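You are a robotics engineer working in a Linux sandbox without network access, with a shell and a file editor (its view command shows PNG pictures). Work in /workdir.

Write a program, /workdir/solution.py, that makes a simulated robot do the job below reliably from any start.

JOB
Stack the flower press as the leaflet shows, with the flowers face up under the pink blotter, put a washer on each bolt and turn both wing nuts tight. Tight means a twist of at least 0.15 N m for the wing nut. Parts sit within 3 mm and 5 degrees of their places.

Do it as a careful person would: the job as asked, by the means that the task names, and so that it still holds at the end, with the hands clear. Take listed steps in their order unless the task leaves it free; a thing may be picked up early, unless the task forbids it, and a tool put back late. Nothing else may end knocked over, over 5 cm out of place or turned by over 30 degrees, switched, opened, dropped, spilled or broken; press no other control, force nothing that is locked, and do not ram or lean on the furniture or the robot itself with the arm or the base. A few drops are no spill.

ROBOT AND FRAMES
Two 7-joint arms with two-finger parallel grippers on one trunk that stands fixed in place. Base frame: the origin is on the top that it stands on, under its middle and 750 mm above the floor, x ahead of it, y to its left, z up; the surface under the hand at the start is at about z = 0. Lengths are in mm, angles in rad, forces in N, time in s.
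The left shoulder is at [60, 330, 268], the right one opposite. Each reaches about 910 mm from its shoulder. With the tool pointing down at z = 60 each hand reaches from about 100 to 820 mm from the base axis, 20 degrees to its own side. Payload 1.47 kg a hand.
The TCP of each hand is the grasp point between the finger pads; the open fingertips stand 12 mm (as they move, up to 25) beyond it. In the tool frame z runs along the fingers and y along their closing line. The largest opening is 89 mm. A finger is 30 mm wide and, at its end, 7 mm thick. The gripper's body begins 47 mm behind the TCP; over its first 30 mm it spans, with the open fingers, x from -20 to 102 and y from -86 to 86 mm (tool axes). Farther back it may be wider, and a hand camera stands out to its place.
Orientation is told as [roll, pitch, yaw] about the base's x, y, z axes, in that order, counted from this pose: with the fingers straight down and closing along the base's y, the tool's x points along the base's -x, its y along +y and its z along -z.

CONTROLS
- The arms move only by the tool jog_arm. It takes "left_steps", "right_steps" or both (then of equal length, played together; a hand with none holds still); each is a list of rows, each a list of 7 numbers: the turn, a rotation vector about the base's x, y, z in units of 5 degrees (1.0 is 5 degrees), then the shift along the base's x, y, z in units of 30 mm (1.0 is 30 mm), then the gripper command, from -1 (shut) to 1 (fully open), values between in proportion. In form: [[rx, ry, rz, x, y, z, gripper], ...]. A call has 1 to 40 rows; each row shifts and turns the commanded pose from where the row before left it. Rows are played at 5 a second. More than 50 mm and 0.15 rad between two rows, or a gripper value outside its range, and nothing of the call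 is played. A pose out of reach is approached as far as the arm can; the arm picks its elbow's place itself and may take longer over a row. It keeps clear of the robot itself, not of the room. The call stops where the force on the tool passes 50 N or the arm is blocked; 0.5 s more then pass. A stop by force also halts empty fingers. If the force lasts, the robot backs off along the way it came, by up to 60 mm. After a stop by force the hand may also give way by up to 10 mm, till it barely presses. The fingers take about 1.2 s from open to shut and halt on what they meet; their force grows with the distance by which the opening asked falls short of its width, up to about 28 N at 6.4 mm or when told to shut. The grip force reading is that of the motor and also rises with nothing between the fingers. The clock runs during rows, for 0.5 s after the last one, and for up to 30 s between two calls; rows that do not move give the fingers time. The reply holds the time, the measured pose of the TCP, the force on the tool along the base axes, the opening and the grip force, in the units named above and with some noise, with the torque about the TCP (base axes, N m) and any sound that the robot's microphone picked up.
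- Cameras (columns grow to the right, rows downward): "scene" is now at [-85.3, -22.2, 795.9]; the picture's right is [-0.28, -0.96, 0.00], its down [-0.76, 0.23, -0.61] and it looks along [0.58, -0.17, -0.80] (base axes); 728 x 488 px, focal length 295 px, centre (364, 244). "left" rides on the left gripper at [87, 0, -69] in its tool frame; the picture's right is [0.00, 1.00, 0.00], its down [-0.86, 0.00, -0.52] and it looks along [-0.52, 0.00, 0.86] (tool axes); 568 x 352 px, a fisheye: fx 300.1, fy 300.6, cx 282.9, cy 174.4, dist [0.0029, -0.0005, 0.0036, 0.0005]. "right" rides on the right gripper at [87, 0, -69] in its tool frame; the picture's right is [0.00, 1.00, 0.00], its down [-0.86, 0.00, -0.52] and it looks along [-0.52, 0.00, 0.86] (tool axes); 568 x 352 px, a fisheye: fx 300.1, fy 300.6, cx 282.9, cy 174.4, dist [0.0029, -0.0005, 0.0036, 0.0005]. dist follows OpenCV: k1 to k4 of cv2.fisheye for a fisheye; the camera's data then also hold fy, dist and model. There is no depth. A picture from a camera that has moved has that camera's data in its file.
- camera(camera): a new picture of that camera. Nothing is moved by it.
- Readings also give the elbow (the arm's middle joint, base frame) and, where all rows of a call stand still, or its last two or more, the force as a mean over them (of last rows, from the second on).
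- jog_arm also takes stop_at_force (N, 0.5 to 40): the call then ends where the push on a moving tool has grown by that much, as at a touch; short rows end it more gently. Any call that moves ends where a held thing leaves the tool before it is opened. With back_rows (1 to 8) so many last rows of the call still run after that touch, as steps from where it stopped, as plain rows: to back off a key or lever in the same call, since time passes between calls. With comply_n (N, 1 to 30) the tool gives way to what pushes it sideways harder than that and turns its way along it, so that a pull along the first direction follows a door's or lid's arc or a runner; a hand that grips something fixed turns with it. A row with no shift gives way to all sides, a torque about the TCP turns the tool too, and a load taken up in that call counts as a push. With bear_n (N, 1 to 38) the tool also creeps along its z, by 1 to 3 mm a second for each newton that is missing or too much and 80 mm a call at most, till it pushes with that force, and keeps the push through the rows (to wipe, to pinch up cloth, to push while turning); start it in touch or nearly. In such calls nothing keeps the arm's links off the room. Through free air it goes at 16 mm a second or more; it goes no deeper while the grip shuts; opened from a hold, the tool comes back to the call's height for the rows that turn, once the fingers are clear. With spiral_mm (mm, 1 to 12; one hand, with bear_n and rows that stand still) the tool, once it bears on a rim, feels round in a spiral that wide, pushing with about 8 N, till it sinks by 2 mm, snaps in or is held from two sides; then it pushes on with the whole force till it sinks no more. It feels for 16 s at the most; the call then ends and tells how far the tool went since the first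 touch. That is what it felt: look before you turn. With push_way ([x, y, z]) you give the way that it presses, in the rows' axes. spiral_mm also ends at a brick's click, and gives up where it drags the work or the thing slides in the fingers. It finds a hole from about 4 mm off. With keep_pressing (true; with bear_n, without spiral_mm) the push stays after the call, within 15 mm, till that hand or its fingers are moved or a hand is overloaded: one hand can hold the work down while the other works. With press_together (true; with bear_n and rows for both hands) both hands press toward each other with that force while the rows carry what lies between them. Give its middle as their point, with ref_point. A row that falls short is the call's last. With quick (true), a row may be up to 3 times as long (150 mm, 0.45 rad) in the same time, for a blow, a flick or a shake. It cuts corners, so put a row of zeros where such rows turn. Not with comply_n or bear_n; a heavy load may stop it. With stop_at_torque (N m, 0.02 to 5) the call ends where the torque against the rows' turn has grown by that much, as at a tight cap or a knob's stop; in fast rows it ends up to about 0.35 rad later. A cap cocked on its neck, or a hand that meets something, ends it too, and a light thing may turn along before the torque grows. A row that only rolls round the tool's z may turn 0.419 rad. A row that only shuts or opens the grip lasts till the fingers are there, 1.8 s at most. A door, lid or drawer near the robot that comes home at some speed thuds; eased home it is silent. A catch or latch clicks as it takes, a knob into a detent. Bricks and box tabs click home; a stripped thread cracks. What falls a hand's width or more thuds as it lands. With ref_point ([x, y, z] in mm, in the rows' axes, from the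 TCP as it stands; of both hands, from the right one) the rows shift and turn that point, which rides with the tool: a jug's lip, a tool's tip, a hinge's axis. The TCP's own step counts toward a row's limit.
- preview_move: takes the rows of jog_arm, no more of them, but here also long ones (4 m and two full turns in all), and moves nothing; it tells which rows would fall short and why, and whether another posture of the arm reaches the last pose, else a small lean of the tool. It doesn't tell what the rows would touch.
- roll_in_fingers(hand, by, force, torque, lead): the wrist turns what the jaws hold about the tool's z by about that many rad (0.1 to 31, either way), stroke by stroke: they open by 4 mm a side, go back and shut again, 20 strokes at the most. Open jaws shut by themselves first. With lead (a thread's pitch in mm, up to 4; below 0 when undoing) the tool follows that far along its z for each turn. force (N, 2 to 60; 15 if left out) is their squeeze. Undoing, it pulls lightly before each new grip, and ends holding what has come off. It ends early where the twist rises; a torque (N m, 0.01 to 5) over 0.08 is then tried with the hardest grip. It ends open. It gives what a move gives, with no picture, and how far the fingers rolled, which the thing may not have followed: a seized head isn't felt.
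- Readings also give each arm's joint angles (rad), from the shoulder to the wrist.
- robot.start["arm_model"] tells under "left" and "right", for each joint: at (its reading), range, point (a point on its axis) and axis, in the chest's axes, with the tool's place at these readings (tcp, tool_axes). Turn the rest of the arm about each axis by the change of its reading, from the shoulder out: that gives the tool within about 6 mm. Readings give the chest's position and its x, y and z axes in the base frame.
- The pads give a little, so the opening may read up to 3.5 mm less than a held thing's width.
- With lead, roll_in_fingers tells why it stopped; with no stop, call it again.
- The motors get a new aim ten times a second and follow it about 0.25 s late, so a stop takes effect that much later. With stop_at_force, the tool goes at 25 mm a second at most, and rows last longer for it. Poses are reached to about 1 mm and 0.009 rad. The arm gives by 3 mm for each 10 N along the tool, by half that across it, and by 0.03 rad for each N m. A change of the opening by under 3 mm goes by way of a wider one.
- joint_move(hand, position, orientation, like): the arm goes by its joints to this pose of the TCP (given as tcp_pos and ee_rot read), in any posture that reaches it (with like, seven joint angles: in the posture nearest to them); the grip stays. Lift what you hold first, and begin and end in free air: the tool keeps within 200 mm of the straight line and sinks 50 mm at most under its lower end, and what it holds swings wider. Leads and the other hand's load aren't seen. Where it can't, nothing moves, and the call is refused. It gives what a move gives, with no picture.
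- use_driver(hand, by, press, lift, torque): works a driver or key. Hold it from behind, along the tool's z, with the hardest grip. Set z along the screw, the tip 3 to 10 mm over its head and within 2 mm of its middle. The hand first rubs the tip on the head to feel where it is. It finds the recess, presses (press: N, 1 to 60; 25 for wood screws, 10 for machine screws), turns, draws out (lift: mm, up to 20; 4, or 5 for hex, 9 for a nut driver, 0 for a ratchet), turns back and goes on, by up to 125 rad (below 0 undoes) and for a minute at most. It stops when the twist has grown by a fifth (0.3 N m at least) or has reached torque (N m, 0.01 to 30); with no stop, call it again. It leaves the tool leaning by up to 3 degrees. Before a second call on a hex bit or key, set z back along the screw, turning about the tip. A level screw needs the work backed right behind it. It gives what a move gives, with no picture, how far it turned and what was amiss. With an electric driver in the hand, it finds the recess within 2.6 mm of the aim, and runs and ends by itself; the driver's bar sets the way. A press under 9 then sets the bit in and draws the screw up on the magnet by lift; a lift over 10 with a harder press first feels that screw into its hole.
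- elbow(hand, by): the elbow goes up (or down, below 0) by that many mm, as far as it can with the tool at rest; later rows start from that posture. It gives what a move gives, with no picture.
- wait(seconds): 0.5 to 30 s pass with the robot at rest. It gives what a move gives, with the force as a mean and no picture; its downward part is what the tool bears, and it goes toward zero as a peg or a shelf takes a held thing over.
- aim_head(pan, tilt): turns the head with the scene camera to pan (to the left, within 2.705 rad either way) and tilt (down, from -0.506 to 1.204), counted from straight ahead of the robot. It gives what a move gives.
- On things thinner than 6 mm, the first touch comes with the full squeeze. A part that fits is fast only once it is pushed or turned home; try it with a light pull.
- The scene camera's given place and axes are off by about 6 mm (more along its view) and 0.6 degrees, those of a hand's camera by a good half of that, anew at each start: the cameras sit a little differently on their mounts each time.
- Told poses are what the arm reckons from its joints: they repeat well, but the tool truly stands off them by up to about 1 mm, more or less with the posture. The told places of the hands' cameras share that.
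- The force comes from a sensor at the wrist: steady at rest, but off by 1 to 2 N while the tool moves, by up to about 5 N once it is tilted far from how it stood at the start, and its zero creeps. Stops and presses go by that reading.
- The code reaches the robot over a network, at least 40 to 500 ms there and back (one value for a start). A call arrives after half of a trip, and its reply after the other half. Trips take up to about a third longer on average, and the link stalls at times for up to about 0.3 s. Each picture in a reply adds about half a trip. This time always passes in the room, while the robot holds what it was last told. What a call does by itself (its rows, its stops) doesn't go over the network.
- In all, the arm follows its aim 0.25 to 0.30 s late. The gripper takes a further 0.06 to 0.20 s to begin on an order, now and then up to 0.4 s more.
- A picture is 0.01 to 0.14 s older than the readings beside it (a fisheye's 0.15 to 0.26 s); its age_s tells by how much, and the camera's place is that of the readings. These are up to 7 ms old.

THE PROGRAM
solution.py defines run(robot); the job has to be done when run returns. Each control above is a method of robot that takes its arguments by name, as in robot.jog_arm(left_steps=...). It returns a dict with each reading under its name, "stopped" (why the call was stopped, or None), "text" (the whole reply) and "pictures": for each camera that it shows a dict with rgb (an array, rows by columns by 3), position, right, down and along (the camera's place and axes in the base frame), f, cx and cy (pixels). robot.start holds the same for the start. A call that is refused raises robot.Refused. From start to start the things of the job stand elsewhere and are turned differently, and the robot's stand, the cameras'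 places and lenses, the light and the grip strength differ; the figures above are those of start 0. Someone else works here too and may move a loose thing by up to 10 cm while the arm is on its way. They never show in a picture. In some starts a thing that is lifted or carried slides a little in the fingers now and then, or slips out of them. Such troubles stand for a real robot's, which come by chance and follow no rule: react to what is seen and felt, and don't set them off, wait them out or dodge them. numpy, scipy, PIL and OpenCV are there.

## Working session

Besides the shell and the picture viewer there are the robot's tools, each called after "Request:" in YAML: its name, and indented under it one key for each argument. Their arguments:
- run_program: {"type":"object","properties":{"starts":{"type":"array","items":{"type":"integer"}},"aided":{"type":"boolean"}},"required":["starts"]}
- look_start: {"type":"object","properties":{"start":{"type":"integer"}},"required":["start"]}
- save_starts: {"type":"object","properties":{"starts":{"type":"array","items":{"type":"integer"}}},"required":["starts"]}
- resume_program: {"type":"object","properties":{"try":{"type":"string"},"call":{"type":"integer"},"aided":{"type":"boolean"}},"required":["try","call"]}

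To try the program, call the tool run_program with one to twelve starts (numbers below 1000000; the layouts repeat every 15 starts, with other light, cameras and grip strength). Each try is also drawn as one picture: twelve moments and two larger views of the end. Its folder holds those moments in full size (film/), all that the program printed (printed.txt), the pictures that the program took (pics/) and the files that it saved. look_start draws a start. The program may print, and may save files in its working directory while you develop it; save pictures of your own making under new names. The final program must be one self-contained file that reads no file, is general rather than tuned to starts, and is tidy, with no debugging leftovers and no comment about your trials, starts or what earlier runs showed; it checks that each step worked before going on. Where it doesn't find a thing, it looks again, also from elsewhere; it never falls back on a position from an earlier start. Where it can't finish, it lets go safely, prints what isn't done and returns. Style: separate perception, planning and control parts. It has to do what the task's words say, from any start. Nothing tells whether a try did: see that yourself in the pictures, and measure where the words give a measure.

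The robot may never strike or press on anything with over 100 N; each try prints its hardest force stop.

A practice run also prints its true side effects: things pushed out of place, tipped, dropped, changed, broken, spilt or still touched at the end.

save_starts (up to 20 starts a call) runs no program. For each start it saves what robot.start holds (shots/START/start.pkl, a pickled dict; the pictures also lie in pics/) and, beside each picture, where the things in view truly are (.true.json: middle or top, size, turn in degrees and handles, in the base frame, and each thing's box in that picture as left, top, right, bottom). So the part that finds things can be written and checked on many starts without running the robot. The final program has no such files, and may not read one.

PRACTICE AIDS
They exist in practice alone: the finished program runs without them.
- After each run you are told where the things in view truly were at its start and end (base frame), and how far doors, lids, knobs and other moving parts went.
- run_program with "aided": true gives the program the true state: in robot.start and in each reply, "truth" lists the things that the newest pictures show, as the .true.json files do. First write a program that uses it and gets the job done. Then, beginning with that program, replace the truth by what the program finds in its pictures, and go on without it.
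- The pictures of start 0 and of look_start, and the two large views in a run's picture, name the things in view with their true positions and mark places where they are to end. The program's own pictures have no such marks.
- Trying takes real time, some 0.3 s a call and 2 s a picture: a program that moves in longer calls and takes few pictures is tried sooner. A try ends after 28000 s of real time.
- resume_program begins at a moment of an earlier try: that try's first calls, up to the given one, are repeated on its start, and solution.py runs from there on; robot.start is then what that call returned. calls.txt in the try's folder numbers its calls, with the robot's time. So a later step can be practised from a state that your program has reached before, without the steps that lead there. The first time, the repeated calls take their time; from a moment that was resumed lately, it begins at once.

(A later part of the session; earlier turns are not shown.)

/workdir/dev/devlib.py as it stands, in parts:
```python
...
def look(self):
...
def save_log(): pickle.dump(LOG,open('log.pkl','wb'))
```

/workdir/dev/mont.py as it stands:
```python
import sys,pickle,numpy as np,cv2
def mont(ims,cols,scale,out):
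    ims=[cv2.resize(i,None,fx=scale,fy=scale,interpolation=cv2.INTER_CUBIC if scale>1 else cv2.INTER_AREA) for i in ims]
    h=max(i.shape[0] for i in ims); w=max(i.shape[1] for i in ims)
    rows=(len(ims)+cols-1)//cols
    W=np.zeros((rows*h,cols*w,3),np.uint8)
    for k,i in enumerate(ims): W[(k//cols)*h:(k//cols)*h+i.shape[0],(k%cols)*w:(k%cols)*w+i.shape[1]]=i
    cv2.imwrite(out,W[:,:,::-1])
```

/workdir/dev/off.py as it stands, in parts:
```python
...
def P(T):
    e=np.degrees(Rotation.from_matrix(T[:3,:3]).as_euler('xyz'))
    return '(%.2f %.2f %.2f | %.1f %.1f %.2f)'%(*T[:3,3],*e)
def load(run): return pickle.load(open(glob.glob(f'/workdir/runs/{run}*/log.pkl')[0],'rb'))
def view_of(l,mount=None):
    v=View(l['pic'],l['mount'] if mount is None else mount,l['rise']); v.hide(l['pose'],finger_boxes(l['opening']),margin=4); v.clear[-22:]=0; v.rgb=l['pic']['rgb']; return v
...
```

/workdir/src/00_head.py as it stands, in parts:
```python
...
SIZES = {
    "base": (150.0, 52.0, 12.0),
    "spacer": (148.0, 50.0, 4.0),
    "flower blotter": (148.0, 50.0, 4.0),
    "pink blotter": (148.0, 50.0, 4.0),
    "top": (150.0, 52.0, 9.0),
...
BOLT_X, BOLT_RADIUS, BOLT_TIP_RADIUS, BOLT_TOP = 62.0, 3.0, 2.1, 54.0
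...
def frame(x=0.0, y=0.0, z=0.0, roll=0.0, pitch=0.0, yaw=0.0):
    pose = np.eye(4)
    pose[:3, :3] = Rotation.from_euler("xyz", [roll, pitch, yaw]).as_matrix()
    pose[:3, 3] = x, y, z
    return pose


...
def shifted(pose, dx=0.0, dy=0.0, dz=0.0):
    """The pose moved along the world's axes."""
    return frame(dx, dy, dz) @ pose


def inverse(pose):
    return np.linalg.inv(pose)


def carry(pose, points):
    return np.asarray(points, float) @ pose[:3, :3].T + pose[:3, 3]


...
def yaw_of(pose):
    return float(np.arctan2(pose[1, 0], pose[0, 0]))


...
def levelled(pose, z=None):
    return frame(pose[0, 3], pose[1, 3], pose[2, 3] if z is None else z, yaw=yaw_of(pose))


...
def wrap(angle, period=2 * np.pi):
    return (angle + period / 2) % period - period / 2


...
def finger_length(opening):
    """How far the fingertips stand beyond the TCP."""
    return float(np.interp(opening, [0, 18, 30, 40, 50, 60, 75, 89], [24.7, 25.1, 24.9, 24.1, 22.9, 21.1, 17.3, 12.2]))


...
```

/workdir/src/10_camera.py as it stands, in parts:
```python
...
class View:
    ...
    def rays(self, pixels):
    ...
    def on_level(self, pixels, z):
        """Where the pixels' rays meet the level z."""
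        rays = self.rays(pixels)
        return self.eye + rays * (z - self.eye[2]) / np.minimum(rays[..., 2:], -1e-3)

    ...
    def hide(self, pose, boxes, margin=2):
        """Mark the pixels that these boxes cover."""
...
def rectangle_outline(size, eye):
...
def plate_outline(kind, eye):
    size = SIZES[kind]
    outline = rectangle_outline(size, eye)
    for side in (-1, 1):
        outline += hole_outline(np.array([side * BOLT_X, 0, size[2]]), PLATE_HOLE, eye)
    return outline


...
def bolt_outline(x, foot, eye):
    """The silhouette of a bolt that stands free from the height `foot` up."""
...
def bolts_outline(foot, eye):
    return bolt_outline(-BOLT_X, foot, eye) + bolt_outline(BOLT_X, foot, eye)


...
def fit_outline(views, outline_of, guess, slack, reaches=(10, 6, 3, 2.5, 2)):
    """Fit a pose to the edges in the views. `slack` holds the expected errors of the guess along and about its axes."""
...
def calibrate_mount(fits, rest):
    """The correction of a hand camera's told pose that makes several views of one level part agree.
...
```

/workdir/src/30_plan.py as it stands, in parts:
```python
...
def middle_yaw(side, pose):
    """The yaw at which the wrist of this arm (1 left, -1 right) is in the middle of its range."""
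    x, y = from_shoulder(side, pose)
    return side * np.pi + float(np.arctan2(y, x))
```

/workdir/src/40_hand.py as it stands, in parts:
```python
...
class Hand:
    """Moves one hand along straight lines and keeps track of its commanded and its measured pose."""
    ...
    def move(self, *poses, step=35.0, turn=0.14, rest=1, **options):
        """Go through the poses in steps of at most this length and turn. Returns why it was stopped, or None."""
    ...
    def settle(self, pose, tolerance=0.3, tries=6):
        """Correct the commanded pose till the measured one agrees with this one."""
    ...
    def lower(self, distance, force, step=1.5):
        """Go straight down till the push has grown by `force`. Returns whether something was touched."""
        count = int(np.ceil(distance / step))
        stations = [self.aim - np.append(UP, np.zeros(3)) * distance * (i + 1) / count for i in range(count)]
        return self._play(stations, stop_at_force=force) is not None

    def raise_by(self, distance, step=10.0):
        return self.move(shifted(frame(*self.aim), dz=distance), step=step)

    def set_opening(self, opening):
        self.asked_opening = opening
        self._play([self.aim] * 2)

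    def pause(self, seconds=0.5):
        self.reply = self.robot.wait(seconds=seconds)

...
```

View /workdir/pics/m0.png

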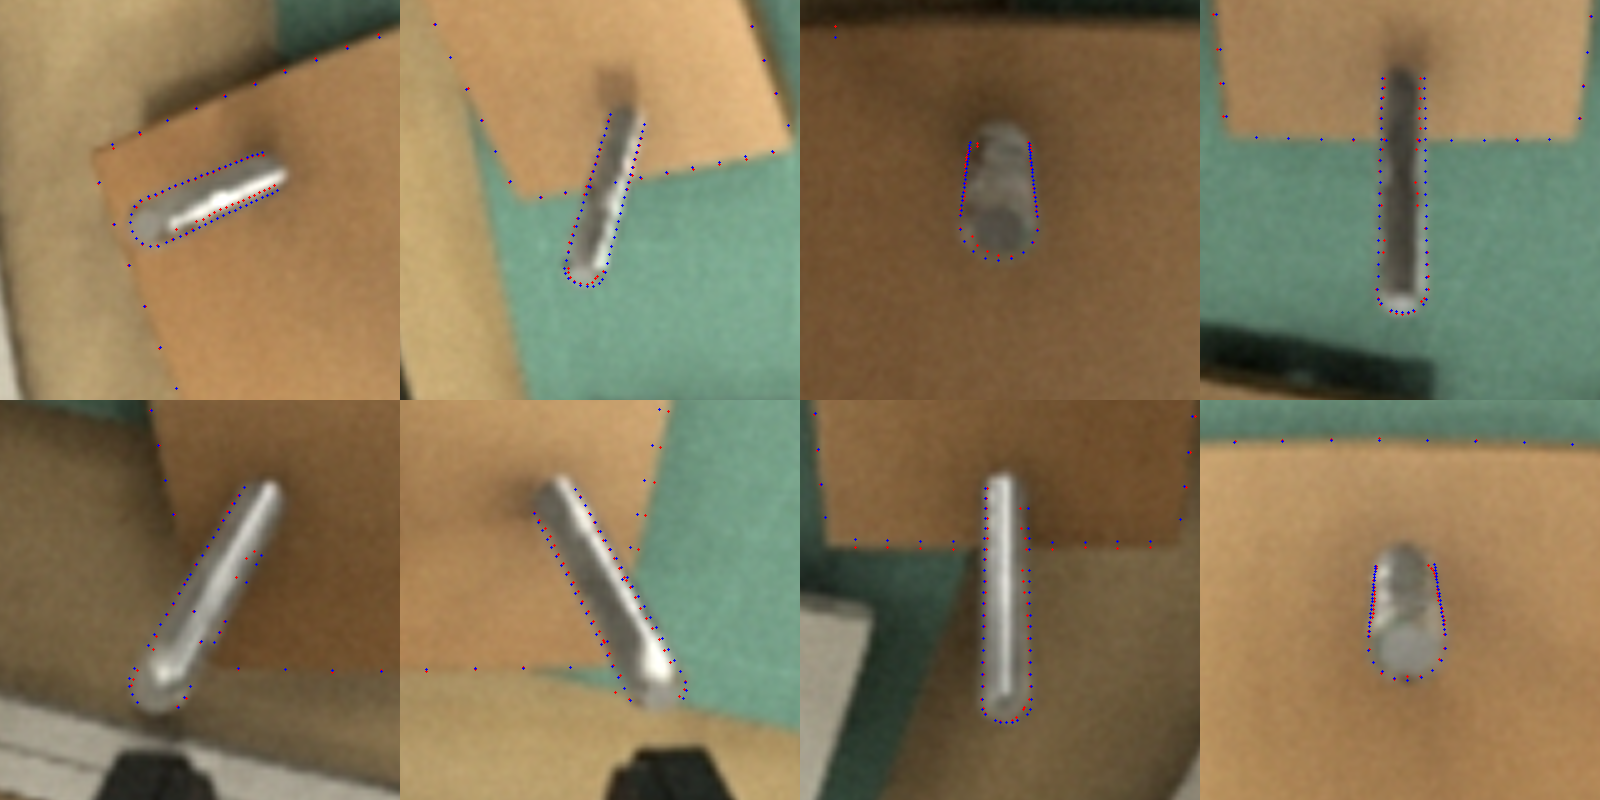

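View /workdir/pics/m1.png

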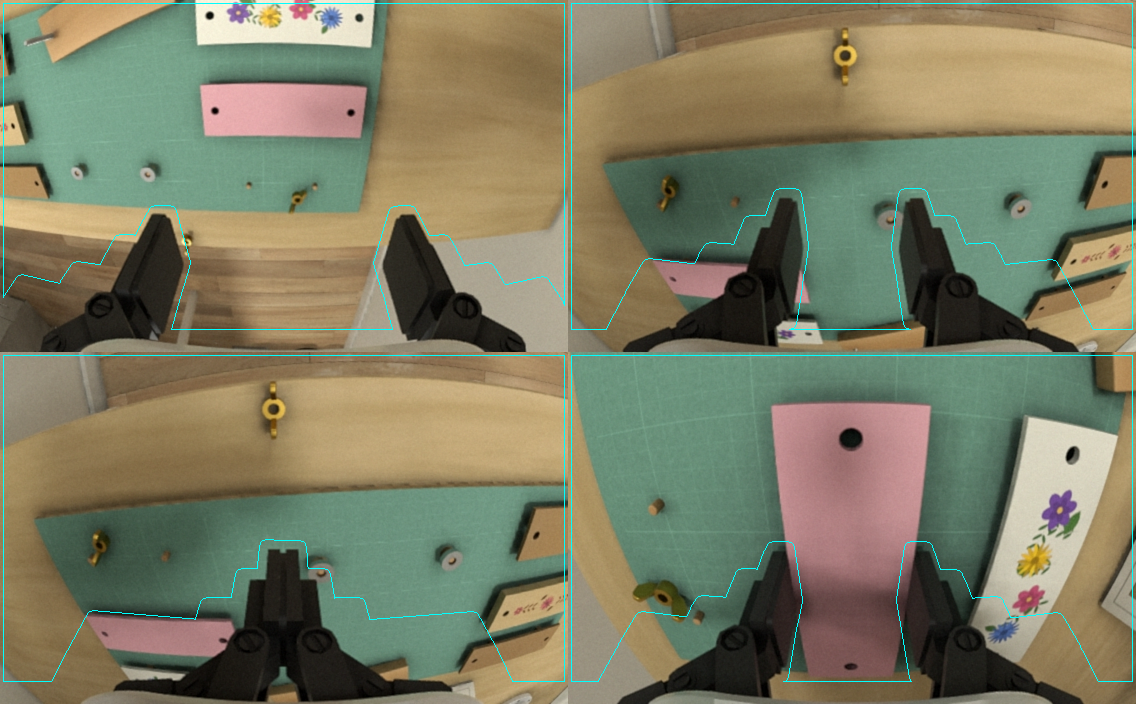

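```bash
cd /workdir; cat > dev/t2.py <<'EOF'
exec(open('/workdir/dev/off.py').read())
def conv(l): 
    r=l[1]; return dict(pic=l[2],mount=np.eye(4),rise=0,pose=frame(*r['left_tcp_pos'],*r['left_ee_rot']),opening=r['left_width'])
L=[conv(l) for l in load('004')]
fits=[fit_outline([view_of(L[i])],lambda e:plate_outline('pink blotter',e),frame(453,221,10,yaw=np.radians(89)),[10,10,10,.01,.01,.1],(14,8,5,3,2)) for i in (0,2,3,4,5)]
M,pose,miss=calibrate_mount(fits,16); print(P(M),P(pose),miss)
vs=[view_of(L[i],M) for i in (6,7,8,9)]
f=fit_outline(vs,lambda e:rectangle_outline(SIZES['base'],e),frame(344,52,8,yaw=np.radians(-76)),[5,5,3,1e-5,1e-5,.1]); print(P(f.pose),f.support)
for v in vs:
    g=fit_outline([v],lambda e:rectangle_outline(SIZES['base'],e),f.pose,[5,5,3,1e-5,1e-5,.1],(3,2,2)); print('  ',P(g.pose),g.support)
b=fit_outline(vs,lambda e:bolts_outline(12,e),levelled(f.pose,8),[1,1,1,1e-5,1e-5,.02],(3,2.5,2)); print(P(b.pose),b.support)
for s in(-1,1):
    c=fit_outline(vs,lambda e:bolt_outline(s*62,12,e),b.pose,[1,1,1,1e-5,1e-5,1e-5],(3,2.5,2)); print(P(inverse(b.pose)@c.pose),c.support)
vs=[view_of(L[i],M) for i in (10,11,12)]
f=fit_outline(vs,washer_outline,frame(521,75,15),[3,3,2,1e-5,1e-5,1e-5]); print(P(f.pose),f.support)
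def tri(obs):
    A=0;b=0
    for v,uv in obs:
        d=v.rays(np.array(uv,float));Mx=np.eye(3)-np.outer(d,d);A=A+Mx;b=b+Mx@v.eye
    return np.linalg.solve(A,b)
V=lambda i:view_of(L[i],M)
print('peg',tri([(V(12),(253,289)),(V(2),(114,121)),(V(5),(430,197)),(V(1),(263,221))]))
print('peg',tri([(V(2),(132,197)),(V(5),(453,124)),(V(1),(351,222))]))
print('table left edge',V(0).on_level(np.array([[548,224.],[566,150]]),0), 'far',V(0).on_level(np.array([[300,247.]]),0))
EOF
python3 dev/t2.py
```

```text
(0.87 4.55 -5.58 | -0.2 -0.3 0.03) (453.08 220.50 16.00 | 0.0 0.0 89.12) 0.1299613297108597
(343.82 51.98 9.14 | 0.0 0.0 -76.34) 0.9568014705882353
   (343.61 51.93 8.61 | 0.0 0.0 -76.24) 0.9803149606299213
   (343.88 51.74 9.04 | 0.0 0.0 -76.39) 0.9206896551724139
   (343.74 51.99 9.15 | 0.0 0.0 -76.34) 0.9409448818897638
   (343.88 51.78 9.16 | 0.0 0.0 -76.34) 0.9482758620689654
(343.68 52.02 7.51 | 0.0 -0.0 -76.33) 0.8276762402088773
(-0.10 -0.00 -0.42 | -0.0 -0.0 0.00) 0.6974358974358974
(0.11 -0.01 0.11 | 0.0 -0.0 -0.00) 0.9105263157894737
(520.50 74.74 15.33 | 0.0 -0.0 0.00) 0.9964912280701754
peg [538.25578134 184.5954413   12.59116882]
peg [539.52359571 254.35192011  14.24838142]
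table left edge [[632.08625673 679.26432308   0.        ]
 [490.28118632 631.97166932   0.        ]] far [[642.64702595 242.83711489   0.        ]]
```

```bash
cd /workdir; sed -i 's/"base": (150.0, 52.0, 12.0)/"base": (150.0, 52.0, 13.0)/' src/00_head.py
cat > dev/e4.py <<'EOF'
def nearest_turn(hand,pose,period=np.pi):
    opts=[pose,pose@frame(yaw=np.pi)]
    return min(opts,key=lambda p:abs(wrap(yaw_of(p)-middle_yaw(hand.side,p))))
def ol(kind):
    if kind=='base': return lambda e:rectangle_outline(SIZES['base'],e)
    if kind=='washer': return washer_outline
    return lambda e:plate_outline(kind,e)
def park(h):
    h.raise_by(max(0,150-h.aim[2]),30); h.move(frame(430,400*h.side,220,yaw=h.side*np.pi/2))
def calibrate(h,kind,pose):
    fits=[]
    for turn,z,back in((1,140,0),(1,75,0),(2,75,-25),(3,75,0)):
        y=yaw_of(pose)%np.pi-np.pi/2+h.side*turn*np.pi/2
        h.move(frame(pose[0,3],pose[1,3],z,yaw=y)@frame(-back),rest=2)
        f=fit_outline([h.look()],ol(kind),fits[0].pose if fits else pose,[10,10,10,.01,.01,.1],(16,10,6,3,2)); fits.append(f); print(P(f.pose),f.support)
    h.mount,pose,miss=calibrate_mount(fits,16); print('mount',h.name,P(h.mount),P(pose),miss)
def pick(h,kind,pose,yaw=None):
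    L,W,T=SIZES[kind]
    g=levelled(pose) if yaw is None else frame(*pose[:3,3],yaw=yaw)
    if yaw is None and abs(wrap(yaw_of(g)-h.side*np.pi/2))>np.pi/2: g=g@frame(yaw=np.pi)
    h.asked_opening=W+12
    h.move(levelled(g,110),levelled(g,95 if kind=='base' else 60),rest=2)
    f=fit_outline([h.look()],ol(kind),g,[5,5,1e-3,1e-5,1e-5,.1 if kind!='washer' else 1e-5]); print('pick',kind,P(f.pose),f.support)
    tip={'base':3,'washer':-2,'top':0}.get(kind,-2)
    g=f.pose@frame(z=tip+finger_length(W))
    h.move(shifted(g,dz=12)); h.settle(shifted(g,dz=12),0.5,2); h.lower(12,6,3)
    h.set_opening(W-(3 if kind not in('base','top') else 6))
    h.raise_by(8,3)
    return inverse(g)@f.pose
def inhand(h,v,kind,held):
    sl=[2,2,1.5,.03,.05,.03] if kind!='washer' else [2,1,.2,.02,.02,1e-5]
    f=fit_outline([v],ol(kind),h.pose@held,sl,(6,3,2.5,2)); r=inverse(h.pose)@f.pose; print('inhand',P(r),round(f.support,2)); return r
def bolts(h,held,kind,base,foot,which,yaw):
    vs=[]
    for s,side in which:
        p=frame(*carry(base,[s*BOLT_X,0,BOLT_TOP+8]),yaw=yaw)@frame(50,side)
        p[2,3]-=held[2,3]
        h.move(p,rest=2); v=h.look(); held=inhand(h,v,kind,held)
        L,W,T=SIZES[kind]; v.hide(h.pose@held,[((-L/2,-W/2,0),(L/2,W/2,T))]); vs.append(v)
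    f=fit_outline(vs,lambda e:bolts_outline(foot,e),base,[1.5,1.5,1e-3,1e-5,1e-5,.02],(5,3,2.5,2)); print('bolts',P(f.pose),round(f.support,2),f.seen)
    return f.pose,held
def run(robot):
  try:
    left,right=Hand(robot,'left'),Hand(robot,'right')
    T={}
    for t in robot.start['truth']: T.setdefault(t['name'],[]).append(frame(t['centre'][0],t['centre'][1],t['foot_top_z'][0],yaw=np.radians(t['yaw'])))
    park(right); calibrate(left,'pink blotter',T['plain blotter'][0]); park(left)
    calibrate(right,'top',T['flower press top'][0]); park(right)
    b=T['flower press base'][0]
    held=pick(left,'base',b); left.raise_by(20)
    held=inhand(left,left.look(),'base',held)
    base=levelled(shifted(T['pressing board'][0],-15),8)
    g=base@inverse(held); left.move(shifted(g,dz=25),shifted(g,dz=6),step=15); left.lower(10,3); left.set_opening(66); left.raise_by(70,25)
    f=fit_outline([left.look()],ol('base'),base,[5,5,1e-3,1e-5,1e-5,.1]); print('base',P(f.pose),f.support); base=f.pose
    foot=13; last=left
    seq=[('spacer',right,T['corrugated spacer'][0],0),('flower blotter',left,T['flower blotter'][0],0),('pink blotter',left,T['plain blotter'][0],0),('spacer',right,T['corrugated spacer'][1],0),('top',right,T['flower press top'][0],0),('washer',right,T['thick washer'][0],-1),('washer',left,T['thick washer'][1],1)]
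    for kind,h,pose,s in seq:
        if h is not last: park(last)
        last=h; print('=====',kind)
        yaw=yaw_of(base)+(0 if h.side>0 else -np.pi)
        held=pick(h,kind,pose,yaw if kind=='washer' else None)
        h.raise_by(50,15)
        base,held=bolts(h,held,kind,base,foot,[(-1,45),(1,-45)] if not s else [(s,25),(s,-25)],yaw)
        tgt=frame(*carry(base,[s*BOLT_X,0,BOLT_TOP+2.5]),yaw=yaw_of(base)+(0 if h.side>0 else -np.pi))
        if s: held=frame(*held[:3,3])
        g=tgt@inverse(held)
        h.move(shifted(g,dz=4),g,step=20); h.settle(g); print('hover part',P(h.pose@held),'want',P(tgt)); h.look()
        hit=h.lower(8,2.5,1); print('hit',hit,P(h.pose@held))
        if hit:
            h.pause(); print(h.force,h.torque); h.look(); hit=h.lower(5,5,.5); print('hit2',hit,P(h.pose@held)); h.look()
            if hit: return
        z=(h.pose@held)[2,3]-(8+foot+3.5)
        hit=h.lower(z,4,3); print('hit3',hit,P(h.pose@held))
        h.set_opening(SIZES[kind][1]+12); h.raise_by(55,20)
        f=fit_outline([h.look()],ol(kind),levelled(tgt,8+foot),[1,1,2,.02,.02,.02],(6,3,2.5,2)); print('placed',P(f.pose),f.support,'expected z',8+foot)
        if not s: foot+=SIZES[kind][2]
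    park(last)
  finally: save_log()
EOF
cat src/*.py dev/devlib.py dev/e4.py > solution.py
```

```text
(no output)
```

Request:
run_program:
  starts: [0]
  aided: true

```text
start 0: the program ran to its end; ended at 282 s after 217 calls; force stops 0; side effects: none; picture: runs/006_start0/film.png
truly, at the start (base frame, mm): flower press base middle [344.0, 52.0, 35.0], turned -76.0 degrees; corrugated spacer middle [534.0, -170.0, 18.0], turned 89.0 degrees; flower blotter middle [367.0, 222.0, 18.0], turned 89.0 degrees; plain blotter middle [453.0, 221.0, 18.0], turned 89.0 degrees; corrugated spacer middle [362.0, -168.0, 18.0], turned 89.0 degrees; flower press top middle [448.0, -169.0, 21.0], turned 89.0 degrees; thick washer middle [520.0, -25.0, 17.0], turned 89.0 degrees; thick washer middle [521.0, 75.0, 17.0], turned 89.0 degrees; wing nut middle [554.0, 236.0, 17.0], turned -30.0 degrees; wing nut middle [630.0, 97.0, 9.0], turned 175.0 degrees; pressing board middle [450.0, 26.0, 9.0], turned 89.0 degrees; press leaflet middle [175.0, 60.0, 133.0], turned 90.0 degrees
truly, at the end (base frame, mm): flower press base middle [435.0, 28.0, 35.0], turned -91.0 degrees; flower blotter middle [385.0, 14.0, 17.0], turned 90.0 degrees; corrugated spacer middle [484.0, 30.0, 19.0], turned 89.0 degrees; flower press top middle [434.0, 28.0, 34.0], turned 90.0 degrees; thick washer middle [434.0, -34.0, 41.0], turned 97.0 degrees; thick washer middle [435.0, 90.0, 41.0], turned 89.0 degrees; wing nut middle [554.0, 236.0, 17.0], turned -30.0 degrees; wing nut middle [630.0, 97.0, 9.0], turned 175.0 degrees; white divider middle [245.0, -680.0, 29.0], turned 180.0 degrees; slotted stand middle [245.0, -680.0, 10.0], turned 90.0 degrees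; pressing board middle [450.0, 26.0, 9.0], turned 89.0 degrees; press leaflet middle [175.0, 60.0, 133.0], turned 90.0 degrees
 73.60 49.60 | -0.3 0.1 89.61) w30.4 g0 F[-0.2, 0.0, -0.2] Tz0.00   
   . 257 l n4 (521.20 73.90 39.70 | -0.3 0.1 89.61) w30.4 g0 F[0.3, 0.0, 0.3] Tz0.00 {'stop_at_force': 6} stopped in row 4 (left hand): the force on the tool changed by as much as was asked; the commanded pose now li 
   . 259 l n2 (521.00 73.90 39.60 | -0.3 0.1 89.50) w17.9 g10 F[0.2, -0.3, 0.0] Tz0.00   
   . 260 l n4 (521.10 73.90 47.40 | -0.3 0.1 89.50) w17.9 g10 F[-0.3, 0.0, -0.5] Tz0.00   
   . 262 l n5 (520.60 73.90 97.90 | -0.3 0.1 89.50) w17.9 g10 F[-0.2, -0.4, 0.0] Tz0.00   
   . 264 l n6 (410.40 140.50 93.40 | -0.3 0.0 89.50) w17.9 g10 F[-0.3, -0.3, -0.7] Tz0.00   
   pic 42 left ['bolts', 'run']
inhand (-0.10 0.02 -23.12 | 0.4 0.8 0.00) 1.0
   . 265 l n4 (460.00 140.20 92.70 | 0.1 0.0 89.50) w17.9 g10 F[0.2, 0.1, -0.4] Tz0.00   
   pic 43 left ['bolts', 'run']
inhand (0.10 0.02 -23.12 | 0.8 0.9 0.00) 1.0
bolts (434.65 27.83 8.00 | -0.0 -0.0 89.57) 0.72 46.0
   . 267 l n5 (435.60 89.50 87.70 | 0.1 0.0 89.50) w17.9 g10 F[0.0, -0.6, -0.4] Tz0.01   
   . 268 l n1 (434.40 89.80 87.60 | 0.1 0.0 89.50) w17.9 g10 F[0.1, -0.1, -0.2] Tz0.01   
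   . 269 l n1 (435.60 89.80 87.80 | 0.1 0.0 89.50) w17.9 g10 F[0.0, -0.3, -0.2] Tz0.00   
   . 270 l n1 (435.50 89.80 87.80 | 0.1 0.0 89.50) w17.9 g10 F[0.0, -0.5, -0.3] Tz0.01   
   . 270 l n1 (434.40 89.60 87.70 | 0.1 0.0 89.50) w17.9 g10 F[0.2, -0.3, -0.5] Tz0.01   
   . 271 l n1 (435.50 89.60 87.70 | 0.1 0.0 89.50) w17.9 g10 F[0.0, -0.2, -0.3] Tz0.01   
   . 272 l n1 (435.40 89.60 87.60 | 0.1 0.0 89.50) w17.9 g10 F[-0.3, 0.1, -0.2] Tz0.00   
hover part (435.33 89.70 64.48 | 0.1 0.0 89.50) want (435.11 89.83 64.50 | 0.0 0.0 89.57)
   pic 44 left ['run', '<module>']
   . 274 l n8 (435.30 89.20 79.20 | 0.1 0.0 89.50) w17.9 g10 F[0.5, -0.2, -0.3] Tz0.00 {'stop_at_force': 2.5}  
hit False (435.23 89.30 56.08 | 0.1 0.0 89.50)
   . 276 l n3 (435.30 89.60 73.00 | 0.1 0.0 89.50) w17.9 g10 F[0.0, -0.8, -0.1] Tz0.01 {'stop_at_force': 4}  
hit3 False (435.23 89.70 49.88 | 0.1 0.0 89.50)
   . 277 l n2 (435.30 89.60 73.00 | 0.1 0.0 89.95) w30.4 g0 F[0.2, -0.3, -0.2] Tz0.01   
   . 278 l n4 (434.60 89.70 127.70 | 0.1 0.0 89.95) w30.4 g0 F[0.2, -0.5, -0.3] Tz0.00   
   pic 45 left ['run', '<module>']
placed (434.68 89.95 44.71 | -0.2 0.1 89.57) 0.31382978723404265 expected z 46.0
   . 280 l n2 (434.90 89.90 149.90 | 0.1 0.0 89.95) w30.4 g0 F[-0.1, -0.3, 0.0] Tz0.00   
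   . 282 l n11 (429.60 400.60 220.20 | 0.1 0.1 89.90) w30.4 g0 F[0.1, -0.5, -0.1] Tz0.00
```

```bash
cd /workdir; grep -v '^   ' runs/006*/printed.txt
```

```text
(453.00 218.66 8.60 | -0.1 0.3 89.21) 0.9900497512437814
(452.80 218.91 8.43 | -0.0 0.3 89.23) 1.0
(454.61 220.84 8.78 | -0.1 0.2 89.31) 0.9836065573770494
(453.12 222.13 8.40 | -0.1 -0.2 89.19) 1.0
mount left (0.29 4.40 -5.52 | -0.3 -0.1 0.48) (452.95 220.55 16.00 | 0.0 0.0 88.71) 0.11342240900708428
(451.25 -170.87 14.86 | -0.0 0.1 89.44) 0.8765432098765434
(451.13 -170.98 14.63 | -0.1 0.0 89.38) 0.8631840796019901
(445.22 -171.90 14.37 | -0.1 0.1 89.41) 1.0
(444.02 -166.14 14.51 | -0.1 -0.3 89.42) 0.9203980099502487
mount right (-2.67 -0.87 -2.51 | 0.1 -0.3 0.37) (447.57 -168.56 16.00 | 0.0 0.0 88.93) 0.13656230263554453
pick base (343.66 51.96 8.00 | -0.0 -0.0 103.32) 0.9655172413793104
inhand (-0.47 0.25 -25.70 | 0.5 -0.6 -0.10) 0.84
base (434.57 28.26 8.00 | -0.0 -0.0 88.79) 1.0
===== spacer
pick spacer (533.64 -169.75 16.00 | 0.0 0.0 -91.11) 0.9800995024875624
inhand (0.88 -0.21 -20.91 | -0.2 -0.2 -0.19) 0.86
inhand (0.81 0.05 -20.70 | -0.4 -0.3 -0.18) 0.9
bolts (434.43 28.82 8.00 | 0.0 -0.0 89.75) 0.91 94.0
hover part (434.57 29.09 65.10 | 0.3 -0.0 -90.37) want (434.43 28.82 64.50 | 0.0 0.0 -90.25)
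hit False (434.57 28.99 56.80 | 0.3 -0.0 -90.48)
hit3 False (434.53 29.09 24.90 | 0.2 -0.0 -90.48)
placed (434.46 29.77 23.09 | 0.1 0.6 -90.56) 0.8184079601990051 expected z 21
===== flower blotter
pick flower blotter (367.24 222.08 16.00 | -0.0 -0.0 88.78) 0.9900497512437814
inhand (0.63 0.82 -20.54 | 0.9 2.5 1.13) 0.25
inhand (0.13 2.27 -20.91 | 4.1 4.5 1.56) 0.14
bolts (434.31 27.37 8.00 | 0.0 -0.0 88.97) 0.75 85.0
hover part (434.03 27.48 64.47 | 0.1 -0.1 88.85) want (434.31 27.37 64.50 | 0.0 0.0 88.97)
hit False (433.83 27.18 56.47 | 0.1 -0.1 88.85)
hit3 True (434.69 27.18 31.37 | 0.2 -0.1 88.86)
placed (434.72 27.49 21.59 | 0.2 -0.4 89.46) 0.8681592039800996 expected z 25.0
===== pink blotter
pick pink blotter (453.14 220.60 16.00 | 0.0 -0.0 88.78) 0.9900497512437814
inhand (-0.18 0.25 -21.05 | 1.2 -0.1 -0.51) 0.94
inhand (-0.03 0.29 -21.09 | 1.3 -0.1 -0.45) 0.97
bolts (434.34 27.64 8.00 | -0.0 -0.0 89.18) 0.92 78.0
hover part (434.44 28.02 65.31 | -0.4 0.0 88.88) want (434.34 27.64 64.50 | 0.0 0.0 89.18)
hit False (434.70 27.67 57.11 | -0.3 -0.1 88.88)
hit3 False (434.04 27.76 32.21 | -0.4 -0.1 88.88)
placed (434.31 27.70 25.40 | 0.1 -0.4 89.08) 0.9228855721393037 expected z 29.0
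===== spacer
pick spacer (361.34 -167.40 16.00 | -0.0 0.0 -91.08) 0.9850746268656718
inhand (-0.26 0.34 -23.16 | -0.5 -1.2 0.29) 0.59
inhand (-0.06 0.50 -22.98 | -1.0 -1.2 0.24) 0.58
bolts (434.52 28.44 8.00 | -0.0 -0.0 89.43) 0.9 70.0
hover part (434.94 27.38 64.83 | -0.1 -0.4 -90.36) want (434.52 28.44 64.50 | 0.0 0.0 -90.57)
hit False (435.27 27.87 56.53 | -0.1 -0.4 -90.48)
hit3 False (434.57 28.37 36.53 | -0.1 -0.4 -90.48)
placed (433.77 28.27 25.79 | 0.1 -1.0 -90.84) 0.637037037037037 expected z 33.0
===== top
pick top (447.77 -168.42 16.00 | 0.0 0.0 -91.06) 0.9228855721393037
inhand (-0.11 -0.27 -22.41 | -0.6 -0.4 -0.19) 0.82
inhand (-0.30 -0.08 -22.34 | -0.3 -0.4 -0.13) 0.8
bolts (434.59 28.43 8.00 | -0.0 -0.0 89.55) 0.94 62.0
hover part (434.72 28.62 64.27 | 0.2 0.1 -90.61) want (434.59 28.43 64.50 | 0.0 0.0 -90.45)
hit False (435.02 28.72 56.57 | 0.2 0.1 -90.61)
hit3 False (434.57 28.62 39.67 | 0.3 0.1 -90.61)
placed (435.22 28.70 31.46 | 3.1 -0.2 -91.17) 0.8955223880597016 expected z 37.0
===== washer
pick washer (519.66 -24.98 15.00 | 0.0 -0.0 -90.45) 0.9574468085106385
inhand (0.93 -0.09 -23.09 | -0.1 -0.6 0.00) 1.0
inhand (1.08 -0.01 -23.09 | -0.1 -0.7 0.00) 1.0
bolts (434.64 28.58 8.00 | -0.0 -0.0 89.58) 0.83 46.0
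hover part (433.29 -33.88 64.51 | 0.0 0.0 -90.30) want (434.19 -33.42 64.50 | 0.0 0.0 -90.42)
hit False (433.79 -33.68 56.51 | 0.0 0.0 -90.30)
hit3 False (433.54 -33.78 49.61 | -0.1 0.0 -90.30)
placed (433.98 -32.56 41.51 | 0.3 0.1 -90.42) 0.851063829787234 expected z 46.0
===== washer
pick washer (521.42 74.19 15.00 | 0.0 -0.0 89.58) 1.0
inhand (-0.10 0.02 -23.12 | 0.4 0.8 0.00) 1.0
inhand (0.10 0.02 -23.12 | 0.8 0.9 0.00) 1.0
bolts (434.65 27.83 8.00 | -0.0 -0.0 89.57) 0.72 46.0
hover part (435.33 89.70 64.48 | 0.1 0.0 89.50) want (435.11 89.83 64.50 | 0.0 0.0 89.57)
hit False (435.23 89.30 56.08 | 0.1 0.0 89.50)
hit3 False (435.23 89.70 49.88 | 0.1 0.0 89.50)
placed (434.68 89.95 44.71 | -0.2 0.1 89.57) 0.31382978723404265 expected z 46.0
```

```bash
cd /workdir; awk '/===== flower/,/===== pink/' runs/006*/printed.txt | cut -c1-200 | head -24; awk '/===== spacer/{n++} n==2' runs/006*/printed.txt | head -32 | cut -c1-200; python3 -c "
exec(open('/workdir/dev/off.py').read())
L=load('006')
mont([L[i]['pic']['rgb'] for i in (15,16,17,18,20,26,27,28,29,30,35,45)],3,1,'pics/m0.png')"
```

```text
===== flower blotter
   . 101 l n11 (367.50 221.10 61.00 | -0.1 0.0 88.87) w62.4 g0 F[-0.2, 0.1, 0.0] Tz0.00   
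   pic 16 left ['pick', 'run']
pick flower blotter (367.24 222.08 16.00 | -0.0 -0.0 88.78) 0.9900497512437814
   . 102 l n2 (368.00 221.40 49.50 | -0.1 0.0 88.87) w62.4 g0 F[0.1, 0.0, -0.1] Tz0.00   
   . 103 l n1 (366.80 221.80 49.30 | -0.1 0.0 88.87) w62.4 g0 F[0.1, -0.2, -0.4] Tz0.00   
   . 104 l n1 (367.90 222.40 48.30 | -0.1 0.0 88.87) w62.4 g0 F[0.0, -0.2, 0.1] Tz0.00   
   . 105 l n4 (367.20 221.90 36.80 | -0.1 0.0 88.87) w62.4 g0 F[-0.1, -0.1, 0.2] Tz0.01 {'stop_at_force': 6}  
   . 107 l n2 (367.20 221.90 36.90 | -0.1 0.0 88.41) w49.9 g10 F[0.1, -0.3, 0.4] Tz0.00   
   . 108 l n4 (367.30 221.70 44.60 | -0.1 0.0 88.41) w49.9 g10 F[-0.3, 0.1, 0.0] Tz0.00   
   . 110 l n5 (367.40 222.50 94.70 | -0.1 0.0 88.41) w49.9 g11 F[-0.1, -0.2, -0.5] Tz0.00   
   . 112 l n8 (390.00 15.90 92.20 | -0.4 -0.1 89.50) w45.4 g0 F[0.0, -0.4, 0.1] Tz0.00  stopped in row 8 (left hand): the held thing left the tool; the commanded pose is now the measured one 
   pic 17 left ['bolts', 'run']
inhand (0.63 0.82 -20.54 | 0.9 2.5 1.13) 0.25
   . 114 l n7 (479.60 140.50 90.50 | -0.2 -0.1 89.90) w46.7 g0 F[0.0, -0.1, 0.1] Tz0.01   
   pic 18 left ['bolts', 'run']
inhand (0.13 2.27 -20.91 | 4.1 4.5 1.56) 0.14
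bolts (434.31 27.37 8.00 | 0.0 -0.0 88.97) 0.75 85.0
   . 117 l n9 (435.50 25.10 85.50 | -4.0 -4.7 87.61) w46.7 g0 F[-0.1, -0.1, 0.4] Tz0.00   
   . 118 l n1 (434.80 25.30 85.60 | -3.9 -4.7 87.61) w46.7 g0 F[0.0, 0.0, 0.3] Tz0.00   
   . 119 l n1 (434.90 26.60 85.60 | -3.9 -4.7 88.06) w46.7 g0 F[0.1, -0.3, 0.2] Tz0.01   
   . 119 l n1 (435.60 25.20 85.30 | -3.9 -4.7 87.61) w46.7 g0 F[0.2, -0.6, 0.0] Tz0.02   
   . 120 l n1 (434.80 25.60 85.40 | -3.9 -4.7 87.61) w46.7 g0 F[-0.2, -0.4, 0.3] Tz0.01   
hover part (434.03 27.48 64.47 | 0.1 -0.1 88.85) want (434.31 27.37 64.50 | 0.0 0.0 88.97)
===== spacer
   . 166 r n12 (360.60 -165.20 59.30 | 0.1 0.0 -91.10) w62.4 g0 F[0.4, -0.1, -0.3] Tz-0.01   
   pic 26 right ['pick', 'run']
pick spacer (361.34 -167.40 16.00 | -0.0 0.0 -91.08) 0.9850746268656718
   . 168 r n2 (360.10 -165.00 47.90 | 0.1 0.0 -91.10) w62.4 g0 F[0.1, -0.1, -0.3] Tz0.01   
   . 168 r n1 (360.50 -166.50 48.80 | 0.1 0.0 -91.10) w62.4 g0 F[0.0, -0.3, -0.4] Tz0.00   
   . 169 r n1 (361.40 -167.90 48.70 | 0.1 0.0 -91.10) w62.4 g0 F[0.3, 0.0, -0.2] Tz-0.01   
   . 171 r n4 (361.40 -167.40 36.50 | 0.1 0.0 -91.10) w62.4 g0 F[0.2, 0.0, -0.3] Tz0.00 {'stop_at_force': 6}  
   . 172 r n2 (361.50 -167.40 36.60 | 0.1 0.0 -91.10) w49.9 g10 F[0.1, -0.1, -0.2] Tz0.01   
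   . 174 r n4 (361.60 -167.80 45.40 | 0.1 0.0 -91.10) w49.9 g10 F[0.2, 0.1, -0.4] Tz0.00   
   . 175 r n5 (361.40 -167.50 94.70 | 0.1 0.0 -91.10) w49.9 g10 F[0.4, 0.1, -0.2] Tz-0.01   
   . 177 r n7 (476.50 -82.60 89.70 | 0.0 0.0 -90.58) w49.9 g10 F[0.3, 0.0, -0.3] Tz0.00   
   pic 27 right ['bolts', 'run']
inhand (-0.26 0.34 -23.16 | -0.5 -1.2 0.29) 0.59
   . 180 r n7 (388.20 43.00 92.80 | 0.0 0.0 -90.58) w49.9 g10 F[0.2, 0.2, -0.4] Tz0.00   
   pic 28 right ['bolts', 'run']
inhand (-0.06 0.50 -22.98 | -1.0 -1.2 0.24) 0.58
bolts (434.52 28.44 8.00 | -0.0 -0.0 89.43) 0.9 70.0
   . 181 r n5 (432.60 30.70 86.60 | 0.9 0.8 -90.70) w46.1 g0 F[0.0, 0.1, -0.1] Tz-0.01  stopped in row 5 (right hand): the held thing left the tool; the commanded pose is now the measured one 
   . 183 r n1 (433.60 28.30 87.80 | 0.9 0.8 -90.70) w46.4 g0 F[0.3, 0.1, -0.2] Tz0.00   
   . 184 r n1 (433.60 28.30 87.80 | 0.9 0.8 -90.70) w46.4 g0 F[0.1, 0.1, -0.3] Tz0.00   
   . 184 r n1 (433.60 28.30 87.90 | 0.9 0.8 -90.70) w46.4 g0 F[0.2, 0.1, -0.2] Tz0.00   
   . 185 r n1 (433.10 27.60 86.80 | 0.9 0.8 -90.70) w46.4 g0 F[0.3, 0.2, -0.2] Tz0.00   
   . 186 r n1 (433.50 28.40 86.70 | 0.9 0.8 -91.21) w46.4 g0 F[0.1, 0.0, -0.4] Tz0.00   
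   . 187 r n1 (434.10 27.00 87.80 | 0.9 0.8 -90.58) w46.4 g0 F[0.2, 0.1, -0.4] Tz-0.01   
hover part (434.94 27.38 64.83 | -0.1 -0.4 -90.36) want (434.52 28.44 64.50 | 0.0 0.0 -90.57)
   pic 29 right ['run', '<module>']
   . 189 r n8 (434.40 27.50 79.50 | 0.9 0.8 -90.70) w46.4 g0 F[0.0, 0.1, -0.2] Tz0.00 {'stop_at_force': 2.5}  
hit False (435.27 27.87 56.53 | -0.1 -0.4 -90.48)
   . 191 r n7 (433.70 28.00 59.50 | 0.9 0.8 -90.70) w46.4 g0 F[0.2, 0.2, -0.2] Tz-0.01 {'stop_at_force': 4}  
hit3 False (434.57 28.37 36.53 | -0.1 -0.4 -90.48)
   . 193 r n2 (433.80 28.00 59.70 | 0.9 0.8 -90.70) w61.4 g0 F[0.2, 0.1, -0.4] Tz0.00   
```

View /workdir/pics/m0.png

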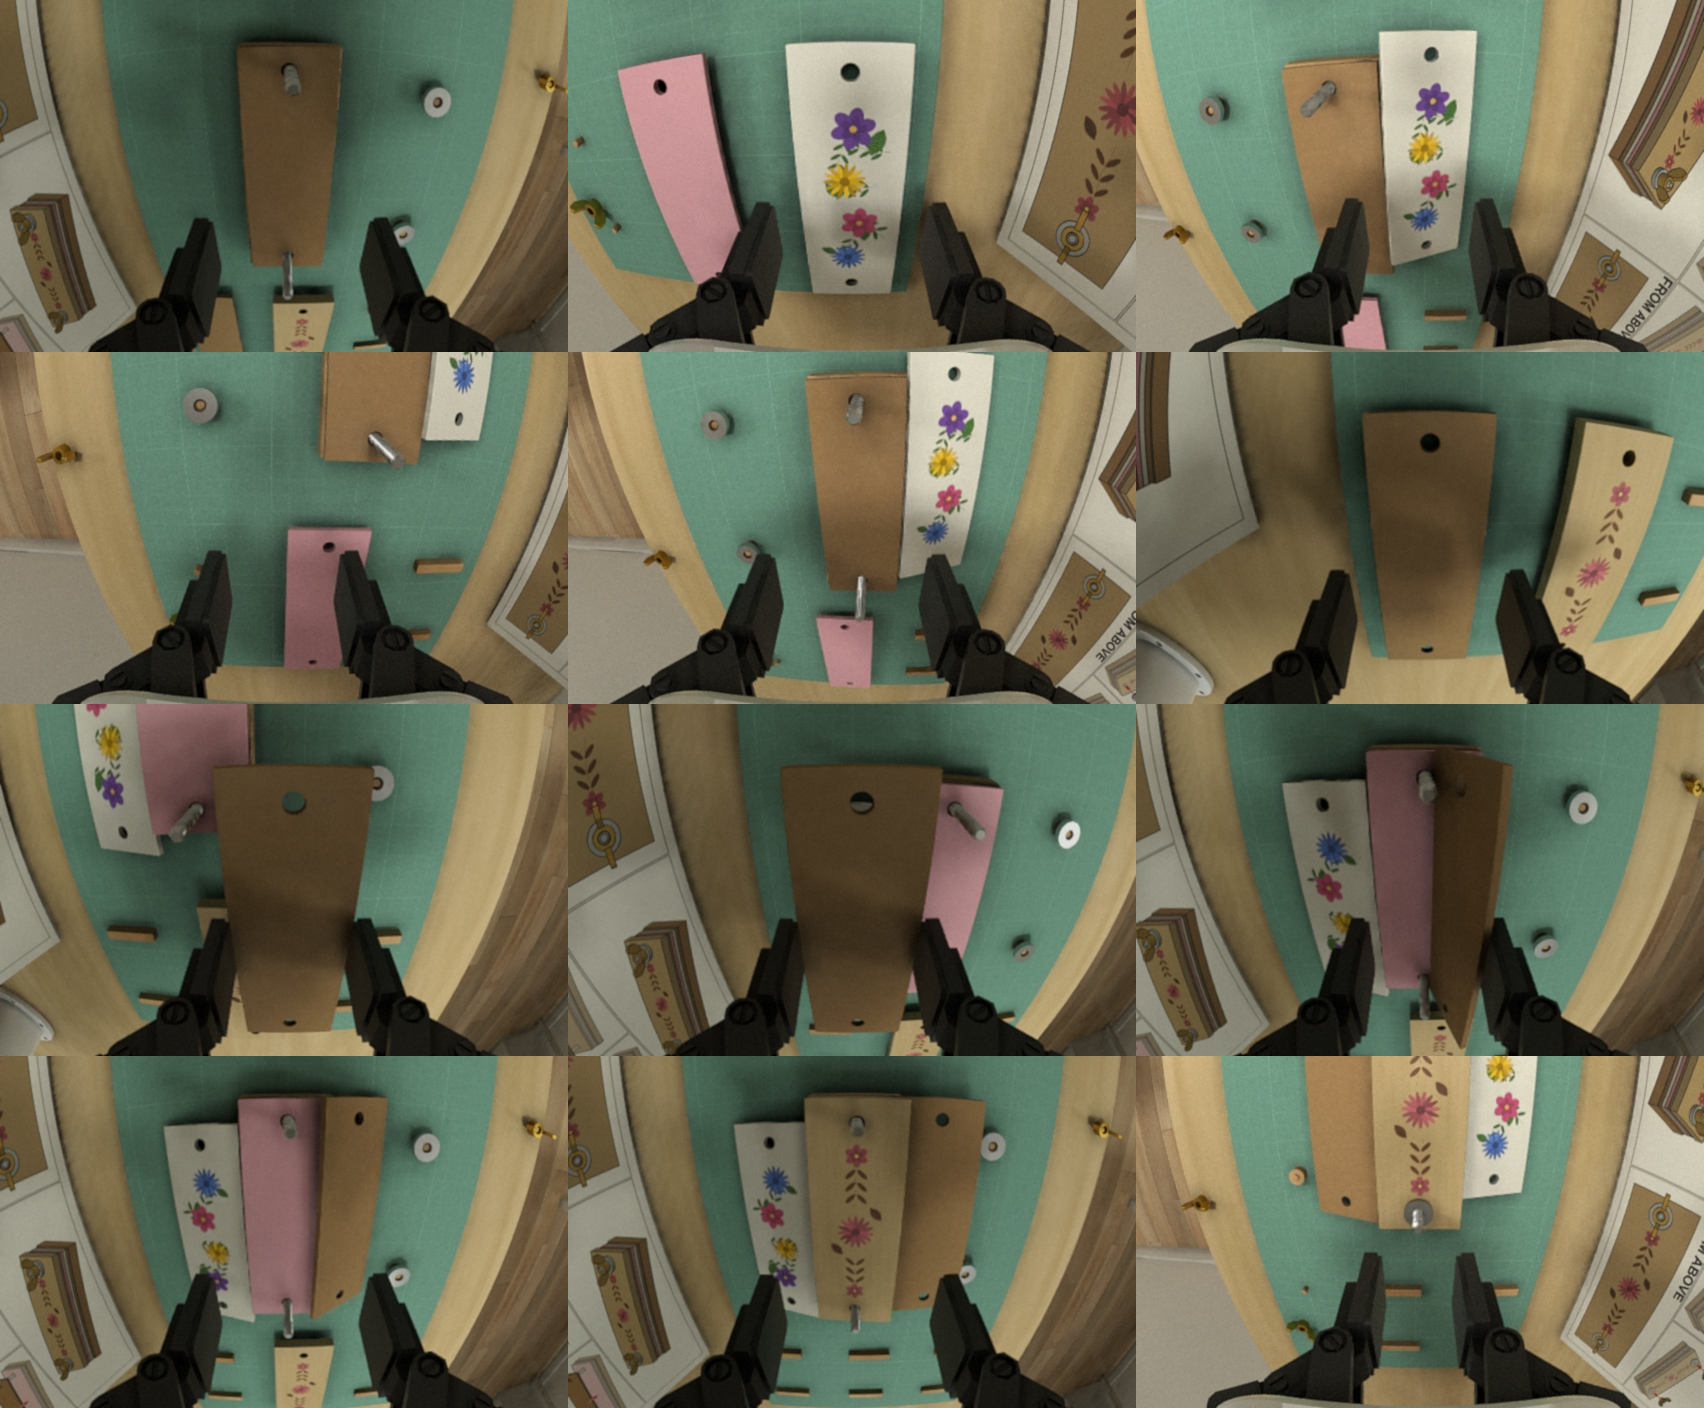

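```bash
cd /workdir; python3 - <<'EOF'
s=open('dev/e4.py').read()
s=s.replace("for turn,z,back in((1,140,0),(1,75,0),(2,75,-25),(3,75,0)):","for turn,z,back,sd in((1,140,0,0),(1,80,0,55),(1,80,0,-55),(2,75,-25,0),(3,75,0,0)):").replace("@frame(-back),rest=2)","@frame(-back,sd),rest=2)")
s=s.replace("tip={'base':3,'washer':-2,'top':0}.get(kind,-2)","tip={'base':2,'washer':-5,'top':-5}.get(kind,-6)")
s=s.replace("W-(3 if kind not in('base','top') else 6)","W-(4.5 if kind not in('base','top') else 7)")
s=s.replace("(8+foot+3.5)","(8+foot+7)").replace("h.settle(g);","h.settle(g,0.45,3);")
open('dev/e4.py','w').write(s)
EOF
cat src/*.py dev/devlib.py dev/e4.py > solution.py
```

```text
(no output)
```

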